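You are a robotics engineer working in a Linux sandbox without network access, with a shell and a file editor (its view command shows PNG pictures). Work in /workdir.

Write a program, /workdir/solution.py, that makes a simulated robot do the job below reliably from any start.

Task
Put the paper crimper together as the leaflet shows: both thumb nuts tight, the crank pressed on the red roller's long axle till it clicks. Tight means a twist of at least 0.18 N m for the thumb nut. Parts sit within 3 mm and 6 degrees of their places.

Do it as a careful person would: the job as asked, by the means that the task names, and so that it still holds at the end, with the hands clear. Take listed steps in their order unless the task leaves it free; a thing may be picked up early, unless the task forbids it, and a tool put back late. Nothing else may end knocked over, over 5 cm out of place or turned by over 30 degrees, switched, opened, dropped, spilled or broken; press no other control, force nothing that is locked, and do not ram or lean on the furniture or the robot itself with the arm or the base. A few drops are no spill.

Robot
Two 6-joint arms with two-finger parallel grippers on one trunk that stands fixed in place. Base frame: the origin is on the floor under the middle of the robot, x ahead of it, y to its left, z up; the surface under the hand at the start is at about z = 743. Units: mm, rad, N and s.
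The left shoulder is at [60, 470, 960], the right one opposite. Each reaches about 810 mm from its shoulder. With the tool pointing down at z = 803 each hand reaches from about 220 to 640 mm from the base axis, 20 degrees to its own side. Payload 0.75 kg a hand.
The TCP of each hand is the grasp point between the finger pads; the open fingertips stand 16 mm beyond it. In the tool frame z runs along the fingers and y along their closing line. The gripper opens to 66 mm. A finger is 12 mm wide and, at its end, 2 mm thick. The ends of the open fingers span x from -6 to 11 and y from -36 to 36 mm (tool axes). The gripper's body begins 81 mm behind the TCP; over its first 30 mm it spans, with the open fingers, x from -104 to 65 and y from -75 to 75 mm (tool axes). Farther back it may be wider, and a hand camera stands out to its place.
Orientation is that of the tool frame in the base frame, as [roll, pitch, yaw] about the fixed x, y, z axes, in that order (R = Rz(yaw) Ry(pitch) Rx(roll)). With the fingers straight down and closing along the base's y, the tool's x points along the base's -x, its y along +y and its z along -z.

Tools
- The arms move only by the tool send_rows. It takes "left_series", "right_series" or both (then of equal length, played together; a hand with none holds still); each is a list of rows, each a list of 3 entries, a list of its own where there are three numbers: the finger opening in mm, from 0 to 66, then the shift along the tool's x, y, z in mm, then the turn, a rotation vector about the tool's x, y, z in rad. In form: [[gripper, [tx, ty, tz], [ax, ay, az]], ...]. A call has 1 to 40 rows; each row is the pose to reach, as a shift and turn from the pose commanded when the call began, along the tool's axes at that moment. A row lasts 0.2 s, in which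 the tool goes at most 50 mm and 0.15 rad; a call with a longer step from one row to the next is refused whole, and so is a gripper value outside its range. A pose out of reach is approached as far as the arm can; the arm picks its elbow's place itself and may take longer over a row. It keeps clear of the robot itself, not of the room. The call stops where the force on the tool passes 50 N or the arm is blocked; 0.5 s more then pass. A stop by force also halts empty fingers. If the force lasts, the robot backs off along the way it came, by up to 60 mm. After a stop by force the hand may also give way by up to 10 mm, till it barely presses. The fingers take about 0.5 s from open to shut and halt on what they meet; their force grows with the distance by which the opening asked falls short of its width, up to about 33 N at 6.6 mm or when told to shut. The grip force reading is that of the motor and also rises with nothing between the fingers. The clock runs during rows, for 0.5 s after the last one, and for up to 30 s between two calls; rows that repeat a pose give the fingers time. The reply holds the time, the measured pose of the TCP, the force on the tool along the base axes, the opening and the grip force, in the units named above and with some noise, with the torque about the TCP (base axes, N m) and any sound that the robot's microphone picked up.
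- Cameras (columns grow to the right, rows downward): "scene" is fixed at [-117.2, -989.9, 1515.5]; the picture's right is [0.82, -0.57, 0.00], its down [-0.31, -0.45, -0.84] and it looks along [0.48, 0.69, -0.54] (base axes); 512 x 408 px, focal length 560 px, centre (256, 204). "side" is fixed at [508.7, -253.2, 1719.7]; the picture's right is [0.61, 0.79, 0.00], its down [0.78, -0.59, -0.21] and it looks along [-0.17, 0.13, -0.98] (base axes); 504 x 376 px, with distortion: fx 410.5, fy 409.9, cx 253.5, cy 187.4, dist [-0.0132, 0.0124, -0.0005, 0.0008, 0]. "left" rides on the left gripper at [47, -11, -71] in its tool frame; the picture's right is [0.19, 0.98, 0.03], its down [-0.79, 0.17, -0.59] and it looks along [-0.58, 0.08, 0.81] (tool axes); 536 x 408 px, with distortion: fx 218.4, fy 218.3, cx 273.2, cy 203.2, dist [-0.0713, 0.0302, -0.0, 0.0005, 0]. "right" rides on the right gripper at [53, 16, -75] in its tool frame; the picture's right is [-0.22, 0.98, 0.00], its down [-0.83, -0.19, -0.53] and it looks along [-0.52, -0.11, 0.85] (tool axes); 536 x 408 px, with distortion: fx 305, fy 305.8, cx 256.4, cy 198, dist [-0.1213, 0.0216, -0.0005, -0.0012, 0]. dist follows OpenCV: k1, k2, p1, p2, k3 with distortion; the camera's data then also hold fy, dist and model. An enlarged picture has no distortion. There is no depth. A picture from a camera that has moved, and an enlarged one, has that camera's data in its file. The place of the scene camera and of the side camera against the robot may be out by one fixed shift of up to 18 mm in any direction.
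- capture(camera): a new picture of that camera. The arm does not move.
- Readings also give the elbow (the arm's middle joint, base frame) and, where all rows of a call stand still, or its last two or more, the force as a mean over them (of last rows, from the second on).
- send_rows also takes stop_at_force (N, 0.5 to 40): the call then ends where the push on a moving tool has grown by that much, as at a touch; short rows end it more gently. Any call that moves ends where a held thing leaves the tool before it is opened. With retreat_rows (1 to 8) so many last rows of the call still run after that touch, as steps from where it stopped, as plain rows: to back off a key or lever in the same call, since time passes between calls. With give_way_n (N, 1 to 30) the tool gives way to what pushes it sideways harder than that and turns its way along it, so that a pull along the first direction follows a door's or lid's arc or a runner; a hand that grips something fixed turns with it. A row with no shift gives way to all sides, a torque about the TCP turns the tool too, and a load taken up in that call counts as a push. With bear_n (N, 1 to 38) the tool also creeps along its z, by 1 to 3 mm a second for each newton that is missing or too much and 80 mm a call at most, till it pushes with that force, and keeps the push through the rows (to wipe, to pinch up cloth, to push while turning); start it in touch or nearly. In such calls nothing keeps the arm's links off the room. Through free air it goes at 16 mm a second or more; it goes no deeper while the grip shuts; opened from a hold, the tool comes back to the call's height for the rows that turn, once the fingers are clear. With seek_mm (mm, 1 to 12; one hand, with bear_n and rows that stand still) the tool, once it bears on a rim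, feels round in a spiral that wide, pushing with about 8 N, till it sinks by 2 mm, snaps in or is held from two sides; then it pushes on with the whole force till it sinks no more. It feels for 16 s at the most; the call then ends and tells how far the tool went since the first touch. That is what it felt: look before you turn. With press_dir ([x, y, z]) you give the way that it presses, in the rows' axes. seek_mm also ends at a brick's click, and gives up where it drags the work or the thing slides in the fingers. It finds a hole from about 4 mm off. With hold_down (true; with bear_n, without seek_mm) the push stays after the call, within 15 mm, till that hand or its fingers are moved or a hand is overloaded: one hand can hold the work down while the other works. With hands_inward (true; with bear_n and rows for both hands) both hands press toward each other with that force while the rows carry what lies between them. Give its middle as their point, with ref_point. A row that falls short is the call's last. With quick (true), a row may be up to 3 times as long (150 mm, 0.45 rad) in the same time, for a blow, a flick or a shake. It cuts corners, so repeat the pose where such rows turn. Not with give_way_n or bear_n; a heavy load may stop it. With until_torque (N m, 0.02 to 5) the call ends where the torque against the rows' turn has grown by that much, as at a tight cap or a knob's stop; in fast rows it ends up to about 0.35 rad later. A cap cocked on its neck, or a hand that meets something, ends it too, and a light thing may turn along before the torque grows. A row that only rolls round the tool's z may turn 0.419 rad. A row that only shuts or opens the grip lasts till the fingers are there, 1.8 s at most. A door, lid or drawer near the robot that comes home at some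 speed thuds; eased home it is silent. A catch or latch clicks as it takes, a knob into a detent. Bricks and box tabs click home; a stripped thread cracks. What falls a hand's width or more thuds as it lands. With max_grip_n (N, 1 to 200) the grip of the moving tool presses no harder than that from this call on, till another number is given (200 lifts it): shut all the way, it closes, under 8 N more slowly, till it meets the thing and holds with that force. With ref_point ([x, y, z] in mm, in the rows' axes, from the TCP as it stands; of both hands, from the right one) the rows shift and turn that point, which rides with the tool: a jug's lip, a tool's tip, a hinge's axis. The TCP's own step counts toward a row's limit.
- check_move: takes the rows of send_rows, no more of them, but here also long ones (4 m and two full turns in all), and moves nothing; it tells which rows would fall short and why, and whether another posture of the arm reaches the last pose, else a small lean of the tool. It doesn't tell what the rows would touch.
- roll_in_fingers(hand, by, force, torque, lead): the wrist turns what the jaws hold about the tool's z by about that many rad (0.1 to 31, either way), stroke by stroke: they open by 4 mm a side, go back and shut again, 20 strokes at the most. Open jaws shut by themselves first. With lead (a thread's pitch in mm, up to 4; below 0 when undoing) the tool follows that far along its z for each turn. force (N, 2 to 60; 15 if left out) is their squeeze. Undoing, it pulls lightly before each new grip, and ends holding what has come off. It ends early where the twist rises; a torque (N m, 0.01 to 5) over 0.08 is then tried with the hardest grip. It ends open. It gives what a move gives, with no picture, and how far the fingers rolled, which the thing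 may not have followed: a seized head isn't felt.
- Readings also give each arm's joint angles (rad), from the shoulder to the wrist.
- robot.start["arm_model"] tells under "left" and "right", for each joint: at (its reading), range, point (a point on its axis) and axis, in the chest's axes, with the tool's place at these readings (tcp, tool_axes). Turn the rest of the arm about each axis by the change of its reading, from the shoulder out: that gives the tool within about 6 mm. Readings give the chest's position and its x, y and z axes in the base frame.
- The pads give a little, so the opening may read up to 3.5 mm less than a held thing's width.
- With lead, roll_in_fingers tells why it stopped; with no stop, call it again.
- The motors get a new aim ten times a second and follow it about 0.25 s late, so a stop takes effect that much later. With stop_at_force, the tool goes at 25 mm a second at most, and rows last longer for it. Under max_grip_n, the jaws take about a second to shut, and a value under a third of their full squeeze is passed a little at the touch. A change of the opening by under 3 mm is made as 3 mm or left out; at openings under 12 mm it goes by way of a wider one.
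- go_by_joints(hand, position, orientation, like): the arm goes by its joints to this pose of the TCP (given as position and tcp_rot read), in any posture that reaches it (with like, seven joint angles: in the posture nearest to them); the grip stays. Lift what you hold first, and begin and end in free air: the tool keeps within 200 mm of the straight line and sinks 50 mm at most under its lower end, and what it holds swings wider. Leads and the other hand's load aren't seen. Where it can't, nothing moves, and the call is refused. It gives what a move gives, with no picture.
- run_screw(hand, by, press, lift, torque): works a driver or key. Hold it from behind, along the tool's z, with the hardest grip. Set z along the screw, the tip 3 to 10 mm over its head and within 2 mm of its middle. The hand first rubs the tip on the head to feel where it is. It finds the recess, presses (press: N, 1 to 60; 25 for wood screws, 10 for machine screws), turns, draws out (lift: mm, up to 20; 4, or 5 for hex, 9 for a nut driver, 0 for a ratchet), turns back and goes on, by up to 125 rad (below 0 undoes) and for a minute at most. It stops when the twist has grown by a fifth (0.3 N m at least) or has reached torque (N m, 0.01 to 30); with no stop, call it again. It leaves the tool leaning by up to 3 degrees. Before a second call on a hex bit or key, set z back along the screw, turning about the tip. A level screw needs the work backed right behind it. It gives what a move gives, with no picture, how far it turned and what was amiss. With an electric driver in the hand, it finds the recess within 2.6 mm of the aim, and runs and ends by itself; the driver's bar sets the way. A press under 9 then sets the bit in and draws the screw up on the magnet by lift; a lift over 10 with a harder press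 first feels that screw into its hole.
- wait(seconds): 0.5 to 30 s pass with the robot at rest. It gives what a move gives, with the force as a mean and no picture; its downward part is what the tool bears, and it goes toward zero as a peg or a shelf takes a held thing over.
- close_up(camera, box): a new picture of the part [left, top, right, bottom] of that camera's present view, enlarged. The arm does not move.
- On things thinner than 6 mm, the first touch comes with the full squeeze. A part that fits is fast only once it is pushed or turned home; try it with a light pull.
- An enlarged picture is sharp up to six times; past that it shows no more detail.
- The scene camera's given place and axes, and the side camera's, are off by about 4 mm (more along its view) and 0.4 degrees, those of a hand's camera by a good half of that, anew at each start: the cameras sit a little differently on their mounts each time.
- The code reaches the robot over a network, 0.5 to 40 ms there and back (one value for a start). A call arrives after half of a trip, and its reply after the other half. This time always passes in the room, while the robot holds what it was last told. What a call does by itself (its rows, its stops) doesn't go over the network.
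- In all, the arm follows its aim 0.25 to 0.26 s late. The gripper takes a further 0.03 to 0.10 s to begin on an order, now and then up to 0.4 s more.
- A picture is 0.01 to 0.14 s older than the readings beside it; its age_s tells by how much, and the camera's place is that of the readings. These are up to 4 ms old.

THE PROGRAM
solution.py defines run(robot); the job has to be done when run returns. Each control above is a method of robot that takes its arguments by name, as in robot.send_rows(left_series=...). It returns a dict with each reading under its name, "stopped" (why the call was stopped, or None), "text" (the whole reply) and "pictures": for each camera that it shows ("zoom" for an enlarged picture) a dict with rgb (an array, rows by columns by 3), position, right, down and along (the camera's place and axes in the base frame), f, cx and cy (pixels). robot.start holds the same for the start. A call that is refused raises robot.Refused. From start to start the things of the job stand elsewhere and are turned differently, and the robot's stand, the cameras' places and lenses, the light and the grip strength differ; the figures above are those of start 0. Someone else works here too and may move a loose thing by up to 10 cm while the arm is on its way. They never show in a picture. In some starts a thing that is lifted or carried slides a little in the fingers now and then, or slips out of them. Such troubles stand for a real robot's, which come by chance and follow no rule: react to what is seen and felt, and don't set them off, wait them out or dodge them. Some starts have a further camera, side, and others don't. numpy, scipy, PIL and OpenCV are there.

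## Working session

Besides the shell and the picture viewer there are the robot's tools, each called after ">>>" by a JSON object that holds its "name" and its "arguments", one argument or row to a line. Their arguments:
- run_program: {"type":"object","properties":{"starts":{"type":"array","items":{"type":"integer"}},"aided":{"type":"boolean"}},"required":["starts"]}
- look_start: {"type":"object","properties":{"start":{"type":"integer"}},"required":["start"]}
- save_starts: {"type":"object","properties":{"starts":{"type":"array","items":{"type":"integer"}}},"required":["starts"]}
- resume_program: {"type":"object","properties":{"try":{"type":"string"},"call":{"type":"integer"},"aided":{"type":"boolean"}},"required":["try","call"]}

Start 0 reads:
time_s: 0.0
left_position: [349.2, 45.2, 1003.3]
left_tcp_rot: [3.126, -0.011, 3.136]
left_force: [0.4, 0.4, 0.5]
left_moment: [0.02, 0.03, 0.02]
left_gripper_width: 66.0
left_grip_force: 0.0
left_joint angles: [0.972, 0.602, 0.0, 0.871, 0.0, 1.689, 0.967]
left_elbow: [183.1, 289.1, 1174.0]
right_position: [384.4, -347.3, 1102.4]
right_tcp_rot: [-3.134, -0.014, -3.14]
right_force: [-0.1, -0.2, -0.5]
right_moment: [-0.02, 0.03, -0.01]
right_gripper_width: 66.0
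right_grip_force: 0.0
right_joint angles: [0.363, -0.023, 0.0, 1.456, 0.0, 1.724, 0.36]
right_elbow: [109.1, -451.0, 1261.0]
chest position: [-0.1, -0.2, 959.8]
chest axes: [[1.0, -0.0002, 0.0], [0.0002, 1.0, 0.0], [0.0, 0.0, 1.0]]
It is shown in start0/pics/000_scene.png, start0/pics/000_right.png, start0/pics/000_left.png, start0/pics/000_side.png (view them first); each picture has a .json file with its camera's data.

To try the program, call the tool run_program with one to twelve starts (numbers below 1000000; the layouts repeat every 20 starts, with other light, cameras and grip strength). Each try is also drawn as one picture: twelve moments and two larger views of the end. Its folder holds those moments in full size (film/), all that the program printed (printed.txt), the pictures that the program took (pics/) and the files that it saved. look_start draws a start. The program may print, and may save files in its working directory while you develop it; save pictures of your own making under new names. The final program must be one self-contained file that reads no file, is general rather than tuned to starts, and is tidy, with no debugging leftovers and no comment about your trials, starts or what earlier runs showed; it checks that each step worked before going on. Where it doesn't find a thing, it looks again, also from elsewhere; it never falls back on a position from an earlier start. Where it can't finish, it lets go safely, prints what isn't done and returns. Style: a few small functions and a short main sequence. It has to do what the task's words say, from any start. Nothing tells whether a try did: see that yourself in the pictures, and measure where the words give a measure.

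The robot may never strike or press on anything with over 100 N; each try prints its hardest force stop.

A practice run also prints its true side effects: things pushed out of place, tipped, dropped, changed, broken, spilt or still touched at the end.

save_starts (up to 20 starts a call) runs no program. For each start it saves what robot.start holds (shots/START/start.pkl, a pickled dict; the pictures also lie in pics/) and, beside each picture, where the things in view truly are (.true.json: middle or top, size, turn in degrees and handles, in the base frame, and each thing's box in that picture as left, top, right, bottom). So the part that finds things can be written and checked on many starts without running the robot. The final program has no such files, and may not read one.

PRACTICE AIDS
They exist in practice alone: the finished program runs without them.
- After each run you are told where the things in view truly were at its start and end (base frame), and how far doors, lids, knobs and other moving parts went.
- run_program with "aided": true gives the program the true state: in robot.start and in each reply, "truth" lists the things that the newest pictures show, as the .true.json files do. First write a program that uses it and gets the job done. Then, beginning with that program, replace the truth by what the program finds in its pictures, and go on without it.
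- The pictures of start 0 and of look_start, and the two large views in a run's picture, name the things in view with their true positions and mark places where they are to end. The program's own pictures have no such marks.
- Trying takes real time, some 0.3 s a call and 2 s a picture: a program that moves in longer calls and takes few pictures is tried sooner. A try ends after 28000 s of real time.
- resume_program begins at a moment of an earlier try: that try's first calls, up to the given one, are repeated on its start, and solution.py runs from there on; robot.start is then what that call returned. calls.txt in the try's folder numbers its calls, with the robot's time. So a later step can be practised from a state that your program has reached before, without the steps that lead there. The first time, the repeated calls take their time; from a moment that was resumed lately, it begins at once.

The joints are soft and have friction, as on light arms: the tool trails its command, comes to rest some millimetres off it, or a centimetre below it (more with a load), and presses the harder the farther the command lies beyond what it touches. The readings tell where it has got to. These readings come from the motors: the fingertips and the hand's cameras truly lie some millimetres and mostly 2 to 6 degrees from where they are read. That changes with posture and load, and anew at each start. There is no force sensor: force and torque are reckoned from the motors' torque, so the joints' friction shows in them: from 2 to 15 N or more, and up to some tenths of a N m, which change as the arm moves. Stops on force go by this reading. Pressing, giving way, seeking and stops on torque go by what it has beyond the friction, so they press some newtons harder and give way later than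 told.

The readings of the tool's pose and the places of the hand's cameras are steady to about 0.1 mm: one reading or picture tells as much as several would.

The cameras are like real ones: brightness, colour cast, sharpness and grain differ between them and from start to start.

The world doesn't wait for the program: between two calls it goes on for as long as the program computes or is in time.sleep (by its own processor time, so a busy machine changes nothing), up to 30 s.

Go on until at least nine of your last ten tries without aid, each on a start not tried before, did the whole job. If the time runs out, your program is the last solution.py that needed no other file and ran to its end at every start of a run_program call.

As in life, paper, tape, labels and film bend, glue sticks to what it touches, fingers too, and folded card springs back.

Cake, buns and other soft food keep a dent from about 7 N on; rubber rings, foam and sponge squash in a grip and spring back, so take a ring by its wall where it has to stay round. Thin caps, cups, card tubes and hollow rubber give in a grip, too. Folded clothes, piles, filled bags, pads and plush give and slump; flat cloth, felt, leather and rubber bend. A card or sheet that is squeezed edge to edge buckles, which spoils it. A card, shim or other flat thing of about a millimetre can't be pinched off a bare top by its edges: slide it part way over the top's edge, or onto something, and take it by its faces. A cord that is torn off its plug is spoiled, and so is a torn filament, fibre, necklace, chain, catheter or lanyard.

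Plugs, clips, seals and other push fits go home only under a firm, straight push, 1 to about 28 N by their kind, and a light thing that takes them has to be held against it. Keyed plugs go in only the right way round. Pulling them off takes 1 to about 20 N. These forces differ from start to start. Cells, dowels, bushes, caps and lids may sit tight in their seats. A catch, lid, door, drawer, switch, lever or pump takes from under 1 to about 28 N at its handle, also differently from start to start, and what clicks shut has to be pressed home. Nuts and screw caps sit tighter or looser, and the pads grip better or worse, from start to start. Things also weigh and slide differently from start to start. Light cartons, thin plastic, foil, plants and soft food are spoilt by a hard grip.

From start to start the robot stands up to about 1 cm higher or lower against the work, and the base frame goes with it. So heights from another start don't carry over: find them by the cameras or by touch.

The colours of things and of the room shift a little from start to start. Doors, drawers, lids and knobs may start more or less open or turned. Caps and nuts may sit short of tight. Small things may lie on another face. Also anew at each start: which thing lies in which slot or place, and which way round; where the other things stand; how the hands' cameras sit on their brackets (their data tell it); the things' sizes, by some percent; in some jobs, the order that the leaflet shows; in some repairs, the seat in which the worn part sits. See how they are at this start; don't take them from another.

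```bash
cd /workdir && ls -laR . | head -50 && cat start0/pics/*.json; nproc; python3 -V
```

```text
.:
total 16
drwxr-xr-x  4 agent agent 4096 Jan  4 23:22 .
drwxr-xr-x 22 root  root  4096 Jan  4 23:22 ..
drwxr-xr-x  2 agent agent 4096 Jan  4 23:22 pics
drwxr-xr-x  3 agent agent 4096 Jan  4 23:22 start0

./pics:
total 8
drwxr-xr-x 2 agent agent 4096 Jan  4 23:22 .
drwxr-xr-x 4 agent agent 4096 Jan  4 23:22 ..

./start0:
total 12
drwxr-xr-x 3 agent agent 4096 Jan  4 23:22 .
drwxr-xr-x 4 agent agent 4096 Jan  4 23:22 ..
drwxr-xr-x 2 agent agent 4096 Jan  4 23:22 pics

./start0/pics:
total 1160
drwxr-xr-x 2 agent agent   4096 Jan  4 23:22 .
drwxr-xr-x 3 agent agent   4096 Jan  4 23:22 ..
-rw-r--r-- 1 agent agent    272 Jan  1  1970 000_left.json
-rw-r--r-- 1 agent agent 292289 Jan  1  1970 000_left.png
-rw-r--r-- 1 agent agent    277 Jan  1  1970 000_right.json
-rw-r--r-- 1 agent agent 250588 Jan  1  1970 000_right.png
-rw-r--r-- 1 agent agent    197 Jan  1  1970 000_scene.json
-rw-r--r-- 1 agent agent 325185 Jan  1  1970 000_scene.png
-rw-r--r-- 1 agent agent    273 Jan  1  1970 000_side.json
-rw-r--r-- 1 agent agent 285188 Jan  1  1970 000_side.png
{"position": [302.1, 33.1, 1076.3], "right": [-0.1831, 0.9829, -0.0165], "down": [0.7972, 0.1583, 0.5826], "along": [0.5753, 0.0936, -0.8126], "f": 218.4, "cx": 273.2, "cy": 203.2, "fy": 218.3, "dist": [-0.0713, 0.0302, -0.0, 0.0005, 0], "model": "radial", "age_s": 0.035}{"position": [331.6, -331.1, 1178.3], "right": [0.2153, 0.9765, -0.0052], "down": [0.8352, -0.1815, 0.519], "along": [0.5059, -0.116, -0.8547], "f": 305.0, "cx": 256.4, "cy": 198.0, "fy": 305.8, "dist": [-0.1213, 0.0216, -0.0005, -0.0012, 0], "model": "radial", "age_s": 0.038}{"position": [-117.2, -989.9, 1515.5], "right": [0.8232, -0.5678, 0.0], "down": [-0.3091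, -0.4481, -0.8388], "along": [0.4763, 0.6905, -0.5444], "f": 560.5, "cx": 256.0, "cy": 204.0, "age_s": 0.05}{"position": [508.7, -253.2, 1719.7], "right": [0.6078, 0.7941, 0.0], "down": [0.7759, -0.5938, -0.213], "along": [-0.1692, 0.1295, -0.977], "f": 410.5, "cx": 253.5, "cy": 187.4, "fy": 409.9, "dist": [-0.0132, 0.0124, -0.0005, 0.0008, 0], "model": "radial", "age_s": 0.026}2
Python 3.13.15
```

View /workdir/start0/pics/000_scene.png

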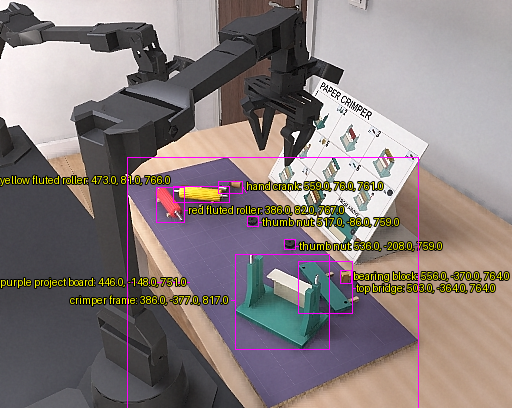

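View /workdir/start0/pics/000_right.png

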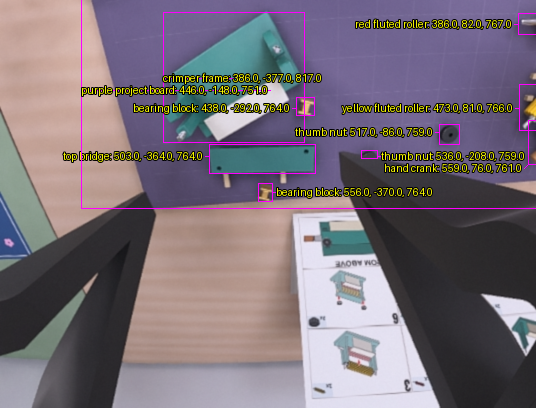

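View /workdir/start0/pics/000_left.png

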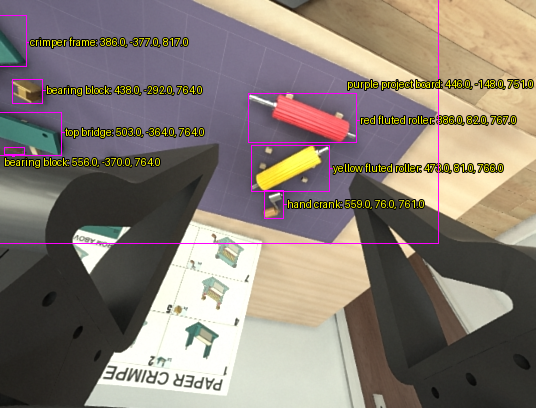

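View /workdir/start0/pics/000_side.png

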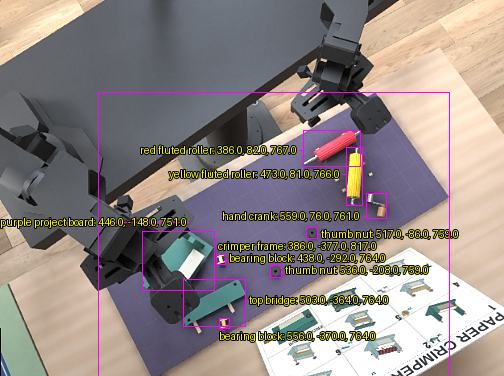

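>>> {"name": "save_starts", "arguments": {
  "starts": [0,1,2,3,4,5,6,7,8,9,10,11,12,13,14,15,16,17,18,19]
}}

```text
shots/0: start.pkl, pics/000_scene.true.json, pics/000_right.true.json, pics/000_left.true.json, pics/000_side.true.json
shots/1: start.pkl, pics/000_scene.true.json, pics/000_right.true.json, pics/000_left.true.json, pics/000_side.true.json
shots/2: start.pkl, pics/000_scene.true.json, pics/000_right.true.json, pics/000_left.true.json, pics/000_side.true.json
shots/3: start.pkl, pics/000_scene.true.json, pics/000_right.true.json, pics/000_left.true.json, pics/000_side.true.json
shots/4: start.pkl, pics/000_scene.true.json, pics/000_right.true.json, pics/000_left.true.json, pics/000_side.true.json
shots/5: start.pkl, pics/000_scene.true.json, pics/000_right.true.json, pics/000_left.true.json, pics/000_side.true.json
shots/6: start.pkl, pics/000_scene.true.json, pics/000_right.true.json, pics/000_left.true.json, pics/000_side.true.json
shots/7: start.pkl, pics/000_scene.true.json, pics/000_right.true.json, pics/000_left.true.json, pics/000_side.true.json
shots/8: start.pkl, pics/000_scene.true.json, pics/000_right.true.json, pics/000_left.true.json, pics/000_side.true.json
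shots/9: start.pkl, pics/000_scene.true.json, pics/000_right.true.json, pics/000_left.true.json, pics/000_side.true.json
shots/10: start.pkl, pics/000_scene.true.json, pics/000_right.true.json, pics/000_left.true.json, pics/000_side.true.json
shots/11: start.pkl, pics/000_scene.true.json, pics/000_right.true.json, pics/000_left.true.json, pics/000_side.true.json
shots/12: start.pkl, pics/000_scene.true.json, pics/000_right.true.json, pics/000_left.true.json, pics/000_side.true.json
shots/13: start.pkl, pics/000_scene.true.json, pics/000_right.true.json, pics/000_left.true.json, pics/000_side.true.json
shots/14: start.pkl, pics/000_scene.true.json, pics/000_right.true.json, pics/000_left.true.json, pics/000_side.true.json
shots/15: start.pkl, pics/000_scene.true.json, pics/000_right.true.json, pics/000_left.true.json, pics/000_side.true.json
shots/16: start.pkl, pics/000_scene.true.json, pics/000_right.true.json, pics/000_left.true.json, pics/000_side.true.json
shots/17: start.pkl, pics/000_scene.true.json, pics/000_right.true.json, pics/000_left.true.json, pics/000_side.true.json
shots/18: start.pkl, pics/000_scene.true.json, pics/000_right.true.json, pics/000_left.true.json, pics/000_side.true.json
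shots/19: start.pkl, pics/000_scene.true.json, pics/000_right.true.json, pics/000_left.true.json, pics/000_side.true.json
```

```bash
cd /workdir && ls shots/0 shots/0/pics; cat shots/0/pics/000_side.true.json; echo; python3 -c "
import pickle
d=pickle.load(open('shots/0/start.pkl','rb'))
for k,v in d.items():
    if k=='pictures':
        for c,p in v.items():
            print(c,{a:(b if a!='rgb' else b.shape) for a,b in p.items()})
    else: print(k,repr(v))
"; pip list 2>/dev/null; free -g; which gcc g++ cc
```

```text
shots/0:
pics
start.pkl

shots/0/pics:
000_left.json
000_left.png
000_left.true.json
000_right.json
000_right.png
000_right.true.json
000_scene.json
000_scene.png
000_scene.true.json
000_side.json
000_side.png
000_side.true.json
{"time_s": 0.0, "things": [{"name": "crimper frame", "centre": [386.0, -377.0, 817.0], "size": [154.0, 96.0, 130.0], "yaw": 109.0, "tilt": 0, "foot_top_z": [752.0, 881.0], "box": [142, 231, 214, 290]}, {"name": "red fluted roller", "centre": [386.0, 82.0, 767.0], "size": [29.0, 29.0, 162.0], "yaw": 1.0, "tilt": 90, "foot_top_z": [752.0, 781.0], "box": [303, 130, 360, 166]}, {"name": "yellow fluted roller", "centre": [473.0, 81.0, 766.0], "size": [29.0, 29.0, 144.0], "yaw": 46.0, "tilt": 90, "foot_top_z": [752.0, 781.0], "box": [346, 147, 362, 205]}, {"name": "bearing block", "centre": [556.0, -370.0, 764.0], "size": [18.0, 17.0, 24.0], "yaw": -26.0, "tilt": 0, "foot_top_z": [752.0, 776.0], "box": [219, 318, 229, 328]}, {"name": "bearing block", "centre": [438.0, -292.0, 764.0], "size": [18.0, 17.0, 24.0], "yaw": -23.0, "tilt": 0, "foot_top_z": [752.0, 776.0], "box": [216, 254, 225, 264]}, {"name": "top bridge", "centre": [503.0, -364.0, 764.0], "size": [150.0, 39.0, 8.0], "yaw": 80.0, "tilt": 0, "foot_top_z": [760.0, 767.0],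 "box": [183, 279, 245, 326]}, {"name": "thumb nut", "centre": [517.0, -86.0, 759.0], "size": [25.0, 25.0, 13.0], "yaw": -68.0, "tilt": 0, "foot_top_z": [752.0, 765.0], "box": [306, 227, 317, 238]}, {"name": "thumb nut", "centre": [536.0, -208.0, 759.0], "size": [25.0, 25.0, 13.0], "yaw": 166.0, "tilt": 0, "foot_top_z": [752.0, 765.0], "box": [270, 265, 281, 277]}, {"name": "hand crank", "centre": [559.0, 76.0, 761.0], "size": [50.0, 17.0, 48.0], "yaw": 37.0, "tilt": 90, "foot_top_z": [752.0, 769.0], "box": [366, 193, 386, 218]}, {"name": "purple project board", "centre": [446.0, -148.0, 751.0], "size": [809.0, 318.0, 16.0], "yaw": -97.0, "tilt": 0, "foot_top_z": [743.0, 760.0], "box": [98, 92, 449, 377]}]}
stopped None
text 'time_s: 0.0\nleft_position: [349.2, 45.2, 1003.3]\nleft_tcp_rot: [3.126, -0.011, 3.136]\nleft_force: [0.4, 0.4, 0.5]\nleft_moment: [0.02, 0.03, 0.02]\nleft_gripper_width: 66.0\nleft_grip_force: 0.0\nleft_joint angles: [0.972, 0.602, 0.0, 0.871, 0.0, 1.689, 0.967]\nleft_elbow: [183.1, 289.1, 1174.0]\nright_position: [384.4, -347.3, 1102.4]\nright_tcp_rot: [-3.134, -0.014, -3.14]\nright_force: [-0.1, -0.2, -0.5]\nright_moment: [-0.02, 0.03, -0.01]\nright_gripper_width: 66.0\nright_grip_force: 0.0\nright_joint angles: [0.363, -0.023, 0.0, 1.456, 0.0, 1.724, 0.36]\nright_elbow: [109.1, -451.0, 1261.0]\nchest position: [-0.1, -0.2, 959.8]\nchest axes: [[1.0, -0.0002, 0.0], [0.0002, 1.0, 0.0], [0.0, 0.0, 1.0]]'
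time_s 0.0
left_position [349.2, 45.2, 1003.3]
left_tcp_rot [3.126, -0.011, 3.136]
left_force [0.4, 0.4, 0.5]
left_moment [0.02, 0.03, 0.02]
left_gripper_width 66.0
left_grip_force 0.0
left_joint angles [0.972, 0.602, 0.0, 0.871, 0.0, 1.689, 0.967]
left_elbow [183.1, 289.1, 1174.0]
right_position [384.4, -347.3, 1102.4]
right_tcp_rot [-3.134, -0.014, -3.14]
right_force [-0.1, -0.2, -0.5]
right_moment [-0.02, 0.03, -0.01]
right_gripper_width 66.0
right_grip_force 0.0
right_joint angles [0.363, -0.023, 0.0, 1.456, 0.0, 1.724, 0.36]
right_elbow [109.1, -451.0, 1261.0]
chest position [-0.1, -0.2, 959.8]
chest axes [[1.0, -0.0002, 0.0], [0.0002, 1.0, 0.0], [0.0, 0.0, 1.0]]
scene {'position': array([-117.2, -989.9, 1515.5]), 'right': array([ 0.8232, -0.5678,  0.    ]), 'down': array([-0.3091, -0.4481, -0.8388]), 'along': array([ 0.4763,  0.6905, -0.5444]), 'f': 560.5, 'cx': 256.0, 'cy': 204.0, 'age_s': 0.05, 'rgb': (408, 512, 3)}
right {'position': array([ 331.6, -331.1, 1178.3]), 'right': array([ 0.2153,  0.9765, -0.0052]), 'down': array([ 0.8352, -0.1815,  0.519 ]), 'along': array([ 0.5059, -0.116 , -0.8547]), 'f': 305.0, 'cx': 256.4, 'cy': 198.0, 'fy': 305.8, 'dist': array([-0.1213,  0.0216, -0.0005, -0.0012,  0.    ]), 'model': 'radial', 'age_s': 0.038, 'rgb': (408, 536, 3)}
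left {'position': array([ 302.1,   33.1, 1076.3]), 'right': array([-0.1831,  0.9829, -0.0165]), 'down': array([0.7972, 0.1583, 0.5826]), 'along': array([ 0.5753,  0.0936, -0.8126]), 'f': 218.4, 'cx': 273.2, 'cy': 203.2, 'fy': 218.3, 'dist': array([-0.0713,  0.0302, -0.    ,  0.0005,  0.    ]), 'model': 'radial', 'age_s': 0.035, 'rgb': (408, 536, 3)}
side {'position': array([ 508.7, -253.2, 1719.7]), 'right': array([0.6078, 0.7941, 0.    ]), 'down': array([ 0.7759, -0.5938, -0.213 ]), 'along': array([-0.1692,  0.1295, -0.977 ]), 'f': 410.5, 'cx': 253.5, 'cy': 187.4, 'fy': 409.9, 'dist': array([-0.0132,  0.0124, -0.0005,  0.0008,  0.    ]), 'model': 'radial', 'age_s': 0.026, 'rgb': (376, 504, 3)}
arm_model {'left': {'at': [0.97285, 0.60196, 0.0, 0.8704, 0.00087, 1.68878, 0.96691], 'range': [[-3.05433, 3.05433], [-1.81514, 1.22173], [0.0, 0.0], [0.03491, 3.10669], [-3.05433, 3.05433], [-1.8326, 2.19911], [-3.05433, 3.05433]], 'point': [[60.0, 470.0, -48.0], [60.0, 470.0, 0.0], [60.0, 470.0, 0.0], [183.2, 289.0, 213.6], [295.3, 124.5, 233.2], [351.3, 42.3, 243.1], [350.1, 43.9, 138.3]], 'axis': [[0.0, 0.0, -1.0], [0.8265, 0.5629, 0.0], [0.0, 0.0, 0.0], [0.8265, 0.5629, 0.0], [-0.5602, 0.8225, -0.0984], [0.8266, 0.5628, -0.0008], [0.0117, -0.0157, 0.9998]], 'slides': [False, False, False, False, False, False, False], 'tcp': [349.1, 45.4, 43.4], 'tool_axes': [[-0.9999, 0.0053, 0.0109], [0.0054, 0.9999, 0.0156], [-0.0109, 0.0157, -0.9998]]}, 'right': {'at': [0.36285, -0.02217, 0.0, 1.45595, -0.00087, 1.72404, 0.36024], 'range': [[-3.05433, 3.05433], [-1.81514, 1.22173], [0.0, 0.0], [0.03491, 3.10669], [-3.05433, 3.05433], [-1.8326, 2.19911], [-3.05433, 3.05433]], 'point': [[60.0, -470.0, -48.1], [60.0, -470.0, 0.0], [60.0, -470.0, 0.0], [109.4, -451.2, 301.2], [294.7, -380.9, 328.6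], [387.3, -345.8, 342.2], [385.7, -346.5, 237.5]], 'axis': [[0.0, 0.0, 1.0], [-0.3549, 0.9349, 0.0], [0.0, 0.0, 0.0], [-0.3549, 0.9349, 0.0], [0.9262, 0.3515, 0.1365], [-0.3548, 0.935, -0.0008], [-0.0149, -0.0065, -0.9999]], 'slides': [False, False, False, False, False, False, False], 'tcp': [384.4, -347.1, 142.5], 'tool_axes': [[-0.9999, -0.0015, 0.0141], [-0.0016, 1.0, -0.0065], [-0.0141, -0.0065, -0.9999]]}}
               total        used        free      shared  buff/cache   available
Mem:               3           0           3           0           0           3
Swap:              0           0           0which: no gcc in (/usr/local/sbin:/usr/local/bin:/usr/sbin:/usr/bin:/sbin:/bin)
which: no g++ in (/usr/local/sbin:/usr/local/bin:/usr/sbin:/usr/bin:/sbin:/bin)
which: no cc in (/usr/local/sbin:/usr/local/bin:/usr/sbin:/usr/bin:/sbin:/bin)
```

```bash
cd /workdir && mkdir -p tools view && cat > tools/sheet.py <<'E'
import sys, cv2, numpy as np
def sheet(imgs, cols, out, scale=1.0, labels=None):
    h=max(i.shape[0] for i in imgs); w=max(i.shape[1] for i in imgs)
    rows=(len(imgs)+cols-1)//cols
    S=np.zeros((rows*h,cols*w,3),np.uint8)
    for k,i in enumerate(imgs):
        r,c=divmod(k,cols); S[r*h:r*h+i.shape[0],c*w:c*w+i.shape[1]]=i
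        if labels: cv2.putText(S,str(labels[k]),(c*w+4,r*h+18),cv2.FONT_HERSHEY_SIMPLEX,0.6,(0,0,255),2)
    if scale!=1: S=cv2.resize(S,None,fx=scale,fy=scale,interpolation=cv2.INTER_AREA if scale<1 else cv2.INTER_CUBIC)
    cv2.imwrite(out,S)
if __name__=='__main__':
    out,cols,scale=sys.argv[1],int(sys.argv[2]),float(sys.argv[3])
    fs=sys.argv[4:]
    sheet([cv2.imread(f) for f in fs],cols,out,scale,[f.replace('/pics','').replace('.png','')[-22:] for f in fs])
E
python3 tools/sheet.py view/a.png 3 1 shots/{0,1,2,3,4,5,6,7,8}/pics/000_scene.png
python3 tools/sheet.py view/b.png 4 1 shots/{9,10,11,12,13,14,15,16,17,18,19}/pics/000_scene.png
python3 - <<'E'
import json,glob,pickle,numpy as np
for s in range(20):
    T={}
    for f in glob.glob(f'shots/{s}/pics/*.true.json'):
        for t in json.load(open(f))['things']:
            T[(t['name'],tuple(t['centre']))]=t
    d=pickle.load(open(f'shots/{s}/start.pkl','rb'))
    print('---',s,d['left_position'],d['right_position'],d['chest position'],list(d['pictures']), d['pictures']['scene']['position'],d['pictures']['side']['position'] if 'side' in d['pictures'] else None, [p['f'] for p in d['pictures'].values()])
    if s<6:
      for k in sorted(T):
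        t=T[k]; print('   ',t['name'],t['centre'],t['size'],t['yaw'],t['tilt'],t['foot_top_z'],{a:b for a,b in t.items() if a not in('name','centre','size','yaw','tilt','foot_top_z','box')})
E
python3 -c "
import cv2,scipy,numpy,PIL;print(cv2.__version__,scipy.__version__,numpy.__version__,PIL.__version__)
import pkgutil;print([m.name for m in pkgutil.iter_modules() if 'site-packages' in str(m.module_finder)])"
```

```text
--- 0 [349.2, 45.2, 1003.3] [384.4, -347.3, 1102.4] [-0.1, -0.2, 959.8] ['scene', 'right', 'left', 'side'] [-117.2 -989.9 1515.5] [ 508.7 -253.2 1719.7] [560.5, 305.0, 218.4, 410.5]
    bearing block [438.0, -292.0, 764.0] [18.0, 17.0, 24.0] -23.0 0 [752.0, 776.0] {}
    bearing block [556.0, -370.0, 764.0] [18.0, 17.0, 24.0] -26.0 0 [752.0, 776.0] {}
    crimper frame [386.0, -377.0, 817.0] [154.0, 96.0, 130.0] 109.0 0 [752.0, 881.0] {}
    hand crank [559.0, 76.0, 761.0] [50.0, 17.0, 48.0] 37.0 90 [752.0, 769.0] {}
    purple project board [446.0, -148.0, 751.0] [809.0, 318.0, 16.0] -97.0 0 [743.0, 760.0] {}
    red fluted roller [386.0, 82.0, 767.0] [29.0, 29.0, 162.0] 1.0 90 [752.0, 781.0] {}
    thumb nut [517.0, -86.0, 759.0] [25.0, 25.0, 13.0] -68.0 0 [752.0, 765.0] {}
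    thumb nut [536.0, -208.0, 759.0] [25.0, 25.0, 13.0] 166.0 0 [752.0, 765.0] {}
    top bridge [503.0, -364.0, 764.0] [150.0, 39.0, 8.0] 80.0 0 [760.0, 767.0] {}
    yellow fluted roller [473.0, 81.0, 766.0] [29.0, 29.0, 144.0] 46.0 90 [752.0, 781.0] {}
--- 1 [436.8, 395.7, 1055.4] [284.2, -50.1, 1051.8] [0.1, -0.1, 960.1] ['scene', 'right', 'left', 'side'] [-228.3  422.6 1356.6] [ 289.6  -62.4 1749.8] [492.5, 307.0, 220.5, 446.2]
    bearing block [356.0, 146.0, 751.0] [18.0, 17.0, 23.0] -97.0 0 [740.0, 763.0] {}
    bearing block [578.0, 14.0, 751.0] [18.0, 17.0, 23.0] -130.0 0 [740.0, 763.0] {}
    crimper frame [373.0, 33.0, 803.0] [149.0, 93.0, 125.0] -165.0 0 [740.0, 865.0] {}
    hand crank [525.0, 273.0, 748.0] [48.0, 17.0, 47.0] -54.0 90 [740.0, 757.0] {}
    purple project board [460.0, 57.0, 739.0] [783.0, 308.0, 16.0] -81.0 0 [731.0, 747.0] {}
    red fluted roller [344.0, 256.0, 754.0] [28.0, 28.0, 157.0] -108.0 90 [740.0, 768.0] {}
    thumb nut [490.0, -142.0, 746.0] [24.0, 24.0, 13.0] -146.0 0 [740.0, 753.0] {}
    thumb nut [632.0, -76.0, 746.0] [24.0, 24.0, 13.0] 44.0 0 [740.0, 753.0] {}
    top bridge [600.0, -127.0, 751.0] [145.0, 37.0, 7.0] 128.0 0 [747.0, 755.0] {}
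    yellow fluted roller [425.0, 278.0, 754.0] [28.0, 28.0, 139.0] 8.0 90 [740.0, 768.0] {}
--- 2 [339.4, 95.2, 1003.3] [349.6, -225.9, 1002.8] [-0.1, -0.2, 960.1] ['scene', 'right', 'left', 'side'] [ -27.1  591.8 1917.7] [ 401.   -80.3 1793.8] [560.5, 236.2, 265.1, 392.5]
    bearing block [237.0, -268.0, 758.0] [18.0, 18.0, 24.0] 114.0 0 [746.0, 770.0] {}
    bearing block [541.0, -27.0, 758.0] [18.0, 18.0, 24.0] -132.0 0 [746.0, 770.0] {}
    crimper frame [368.0, -196.0, 812.0] [156.0, 98.0, 131.0] 56.0 0 [746.0, 877.0] {}
    hand crank [537.0, 182.0, 755.0] [51.0, 18.0, 49.0] 141.0 90 [746.0, 764.0] {}
    purple project board [427.0, -32.0, 745.0] [821.0, 323.0, 17.0] -100.0 0 [737.0, 754.0] {}
    red fluted roller [379.0, 205.0, 761.0] [29.0, 29.0, 165.0] -3.0 90 [746.0, 775.0] {}
    thumb nut [260.0, -153.0, 753.0] [25.0, 25.0, 14.0] -111.0 0 [746.0, 760.0] {}
    thumb nut [300.0, 47.0, 753.0] [25.0, 25.0, 14.0] -45.0 0 [746.0, 760.0] {}
    top bridge [471.0, -264.0, 758.0] [153.0, 39.0, 8.0] 91.0 0 [754.0, 762.0] {}
    yellow fluted roller [467.0, 199.0, 761.0] [29.0, 29.0, 146.0] 33.0 90 [746.0, 775.0] {}
--- 3 [298.3, 190.1, 1093.7] [342.1, -83.4, 992.8] [0.2, -0.2, 959.9] ['scene', 'right', 'left', 'side'] [-254.3  425.8 1326.2] [ 247.2 -253.7 1707.6] [516.3, 243.5, 272.7, 404.1]
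    bearing block [454.0, -239.0, 752.0] [18.0, 17.0, 23.0] -59.0 0 [741.0, 764.0] {}
    bearing block [516.0, -163.0, 752.0] [18.0, 17.0, 23.0] 123.0 0 [741.0, 764.0] {}
    crimper frame [362.0, 81.0, 804.0] [151.0, 94.0, 127.0] 104.0 0 [741.0, 867.0] {}
    hand crank [487.0, 311.0, 749.0] [49.0, 17.0, 47.0] -148.0 90 [741.0, 758.0] {}
    purple project board [440.0, 62.0, 740.0] [790.0, 310.0, 16.0] -75.0 0 [732.0, 748.0] {}
    red fluted roller [303.0, 250.0, 755.0] [28.0, 28.0, 159.0] 21.0 90 [741.0, 769.0] {}
    thumb nut [369.0, -182.0, 747.0] [24.0, 24.0, 13.0] 125.0 0 [741.0, 754.0] {}
    thumb nut [490.0, -243.0, 747.0] [24.0, 24.0, 13.0] 105.0 0 [741.0, 754.0] {}
    top bridge [593.0, -142.0, 752.0] [147.0, 38.0, 8.0] 91.0 0 [748.0, 756.0] {}
    yellow fluted roller [383.0, 280.0, 755.0] [28.0, 28.0, 140.0] 14.0 90 [741.0, 769.0] {}
--- 4 [314.0, 161.8, 1049.2] [267.8, -107.5, 1068.3] [-0.1, 0.2, 960.0] ['scene', 'right', 'left', 'side'] [ 207.4 -665.3 1415.8] [  61.4 -242.9 2038.5] [517.0, 279.8, 280.2, 503.1]
    bearing block [461.0, -88.0, 753.0] [18.0, 17.0, 23.0] 12.0 0 [741.0, 764.0] {}
    bearing block [561.0, -1.0, 753.0] [18.0, 17.0, 23.0] 61.0 0 [741.0, 764.0] {}
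    crimper frame [424.0, 5.0, 805.0] [153.0, 96.0, 129.0] -133.0 0 [741.0, 869.0] {}
    hand crank [555.0, 225.0, 749.0] [50.0, 17.0, 48.0] 24.0 90 [741.0, 758.0] {}
    purple project board [445.0, 11.0, 740.0] [803.0, 316.0, 16.0] -89.0 0 [732.0, 748.0] {}
    red fluted roller [356.0, 230.0, 755.0] [29.0, 29.0, 161.0] 7.0 90 [741.0, 770.0] {}
    thumb nut [407.0, -294.0, 747.0] [25.0, 25.0, 13.0] -144.0 0 [741.0, 754.0] {}
    thumb nut [445.0, -293.0, 747.0] [25.0, 25.0, 13.0] -79.0 0 [741.0, 754.0] {}
    top bridge [544.0, -207.0, 752.0] [149.0, 38.0, 8.0] -89.0 0 [748.0, 756.0] {}
    yellow fluted roller [442.0, 241.0, 755.0] [29.0, 29.0, 143.0] 0.0 90 [741.0, 770.0] {}
--- 5 [287.1, 24.8, 1042.3] [424.1, -384.5, 1074.7] [0.1, -0.0, 960.0] ['scene', 'right', 'left', 'side'] [ 345.5  563.1 1445. ] [ 258.  -210.8 1743.1] [458.6, 276.8, 281.7, 343.2]
    bearing block [332.0, 29.0, 748.0] [18.0, 17.0, 23.0] -123.0 90 [739.0, 756.0] {}
    bearing block [453.0, -399.0, 759.0] [18.0, 17.0, 23.0] -36.0 0 [747.0, 770.0] {}
    crimper frame [449.0, -101.0, 811.0] [151.0, 94.0, 127.0] 59.0 0 [747.0, 874.0] {}
    crimper leaflet [757.0, -224.0, 871.0] [420.0, 193.0, 265.0] -102.0 0 [739.0, 1004.0] {}
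    hand crank [626.0, 106.0, 756.0] [49.0, 17.0, 47.0] 92.0 90 [747.0, 764.0] {}
    purple project board [487.0, -104.0, 747.0] [793.0, 311.0, 16.0] -104.0 0 [739.0, 755.0] {}
    red fluted roller [456.0, 128.0, 761.0] [28.0, 28.0, 159.0] -8.0 90 [747.0, 776.0] {}
    thumb nut [326.0, -360.0, 754.0] [25.0, 25.0, 13.0] -70.0 0 [747.0, 760.0] {}
    thumb nut [465.0, -337.0, 754.0] [25.0, 25.0, 13.0] 172.0 0 [747.0, 760.0] {}
    top bridge [526.0, -337.0, 759.0] [147.0, 38.0, 8.0] -104.0 0 [755.0, 762.0] {}
    yellow fluted roller [541.0, 116.0, 761.0] [28.0, 28.0, 141.0] 51.0 90 [747.0, 776.0] {}
--- 6 [350.3, 34.6, 1028.3] [449.6, -340.2, 1012.5] [0.2, 0.0, 960.1] ['scene', 'right', 'left', 'side'] [ 646.   492.6 1451.4] [  55.7  142.7 2073.4] [509.1, 263.3, 279.7, 508.1]
--- 7 [378.1, 176.0, 984.4] [378.9, -172.8, 984.0] [0.1, -0.0, 960.0] ['scene', 'right', 'left', 'side'] [-120.   318.3 1407.2] [ 534.7 -238.9 1740.2] [525.5, 238.9, 275.3, 460.9]
--- 8 [269.9, 103.7, 1059.1] [320.6, -147.2, 1044.5] [-0.0, -0.2, 959.9] ['scene', 'right', 'left', 'side'] [ 660.7 -516.9 1512.7] [ 268.2   23.4 1751.4] [482.4, 272.3, 216.0, 441.3]
--- 9 [333.9, 114.2, 1037.0] [276.6, -81.2, 1061.7] [0.0, 0.1, 959.8] ['scene', 'right', 'left', 'side'] [ 223.  -710.1 1394.5] [ 191.3 -212.4 1745.7] [532.6, 279.1, 281.4, 482.4]
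--- 10 [381.2, 168.7, 969.0] [273.3, -93.3, 1058.9] [0.0, -0.1, 959.9] ['scene', 'right', 'left', 'side'] [ 148.7 -674.  1408.3] [ 312.7  -45.5 1738.8] [454.4, 260.5, 233.8, 408.7]
--- 11 [372.2, 188.0, 1013.4] [330.7, -122.1, 1031.9] [0.2, -0.0, 960.1] ['scene', 'right', 'left', 'side'] [ 105.7 -705.7 1333.2] [ 243.3 -161.7 1759.8] [469.1, 238.8, 233.6, 457.2]
--- 12 [340.6, 241.4, 1003.1] [275.4, -82.0, 1050.3] [-0.0, 0.0, 960.1] ['scene', 'right', 'left', 'side'] [ 649.9 -944.6 1590. ] [ 115.5   82.2 1740.5] [560.5, 292.7, 231.5, 456.3]
--- 13 [351.9, 225.0, 1017.0] [344.2, -693.1, 961.6] [0.1, 0.0, 960.0] ['scene', 'right', 'left', 'side'] [ 200.4 -687.1 1733.1] [ 448.2  -28.2 1902. ] [560.5, 279.7, 251.4, 459.5]
--- 14 [401.8, 263.8, 1037.8] [343.9, -75.1, 981.3] [-0.0, -0.0, 960.0] ['scene', 'right', 'left', 'side'] [ 377.8 -590.6 1452.5] [ 103.6 -191.7 2046.4] [477.1, 249.6, 255.4, 508.1]
--- 15 [331.2, 121.3, 1042.8] [268.5, -104.9, 1083.8] [0.1, 0.0, 960.0] ['scene', 'right', 'left', 'side'] [ 192.3  852.6 1599.7] [ 425.  -137.8 1734.7] [560.5, 286.9, 240.6, 432.2]
--- 16 [286.8, -18.3, 967.9] [336.4, -325.7, 1033.3] [0.0, -0.1, 960.0] ['scene', 'right', 'left', 'side'] [ 717.4   65.9 1590.1] [  59.6 -140.5 1731.3] [468.6, 277.8, 257.9, 477.6]
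--- 17 [365.5, 201.3, 1015.9] [334.8, -110.1, 1051.1] [-0.1, -0.0, 959.9] ['scene', 'right', 'left', 'side'] [ 752.4 -685.5 1802.6] [ -47.   940.1 2101.1] [560.5, 249.4, 285.3, 523.5]
--- 18 [320.4, 148.7, 1034.6] [330.5, -121.7, 982.2] [-0.1, -0.1, 959.8] ['scene', 'right', 'left', 'side'] [ 219.2  544.7 1559.5] [ 212.   -51.5 1783.2] [526.1, 266.1, 284.6, 403.6]
--- 19 [358.9, 213.6, 1062.9] [333.9, -110.6, 995.2] [-0.1, -0.0, 960.2] ['scene', 'right', 'left', 'side'] [ 232.1  762.4 1317.6] [ 239.3  290.8 1691.3] [498.2, 271.5, 231.4, 428.6]
4.12.0 1.16.1 2.3.5 12.3.0
['OpenGL', 'PIL', 'absl', 'etils', 'fsspec', 'glfw', 'importlib_resources', 'mujoco', 'numpy', 'scipy', 'typing_extensions', 'zipp']
```

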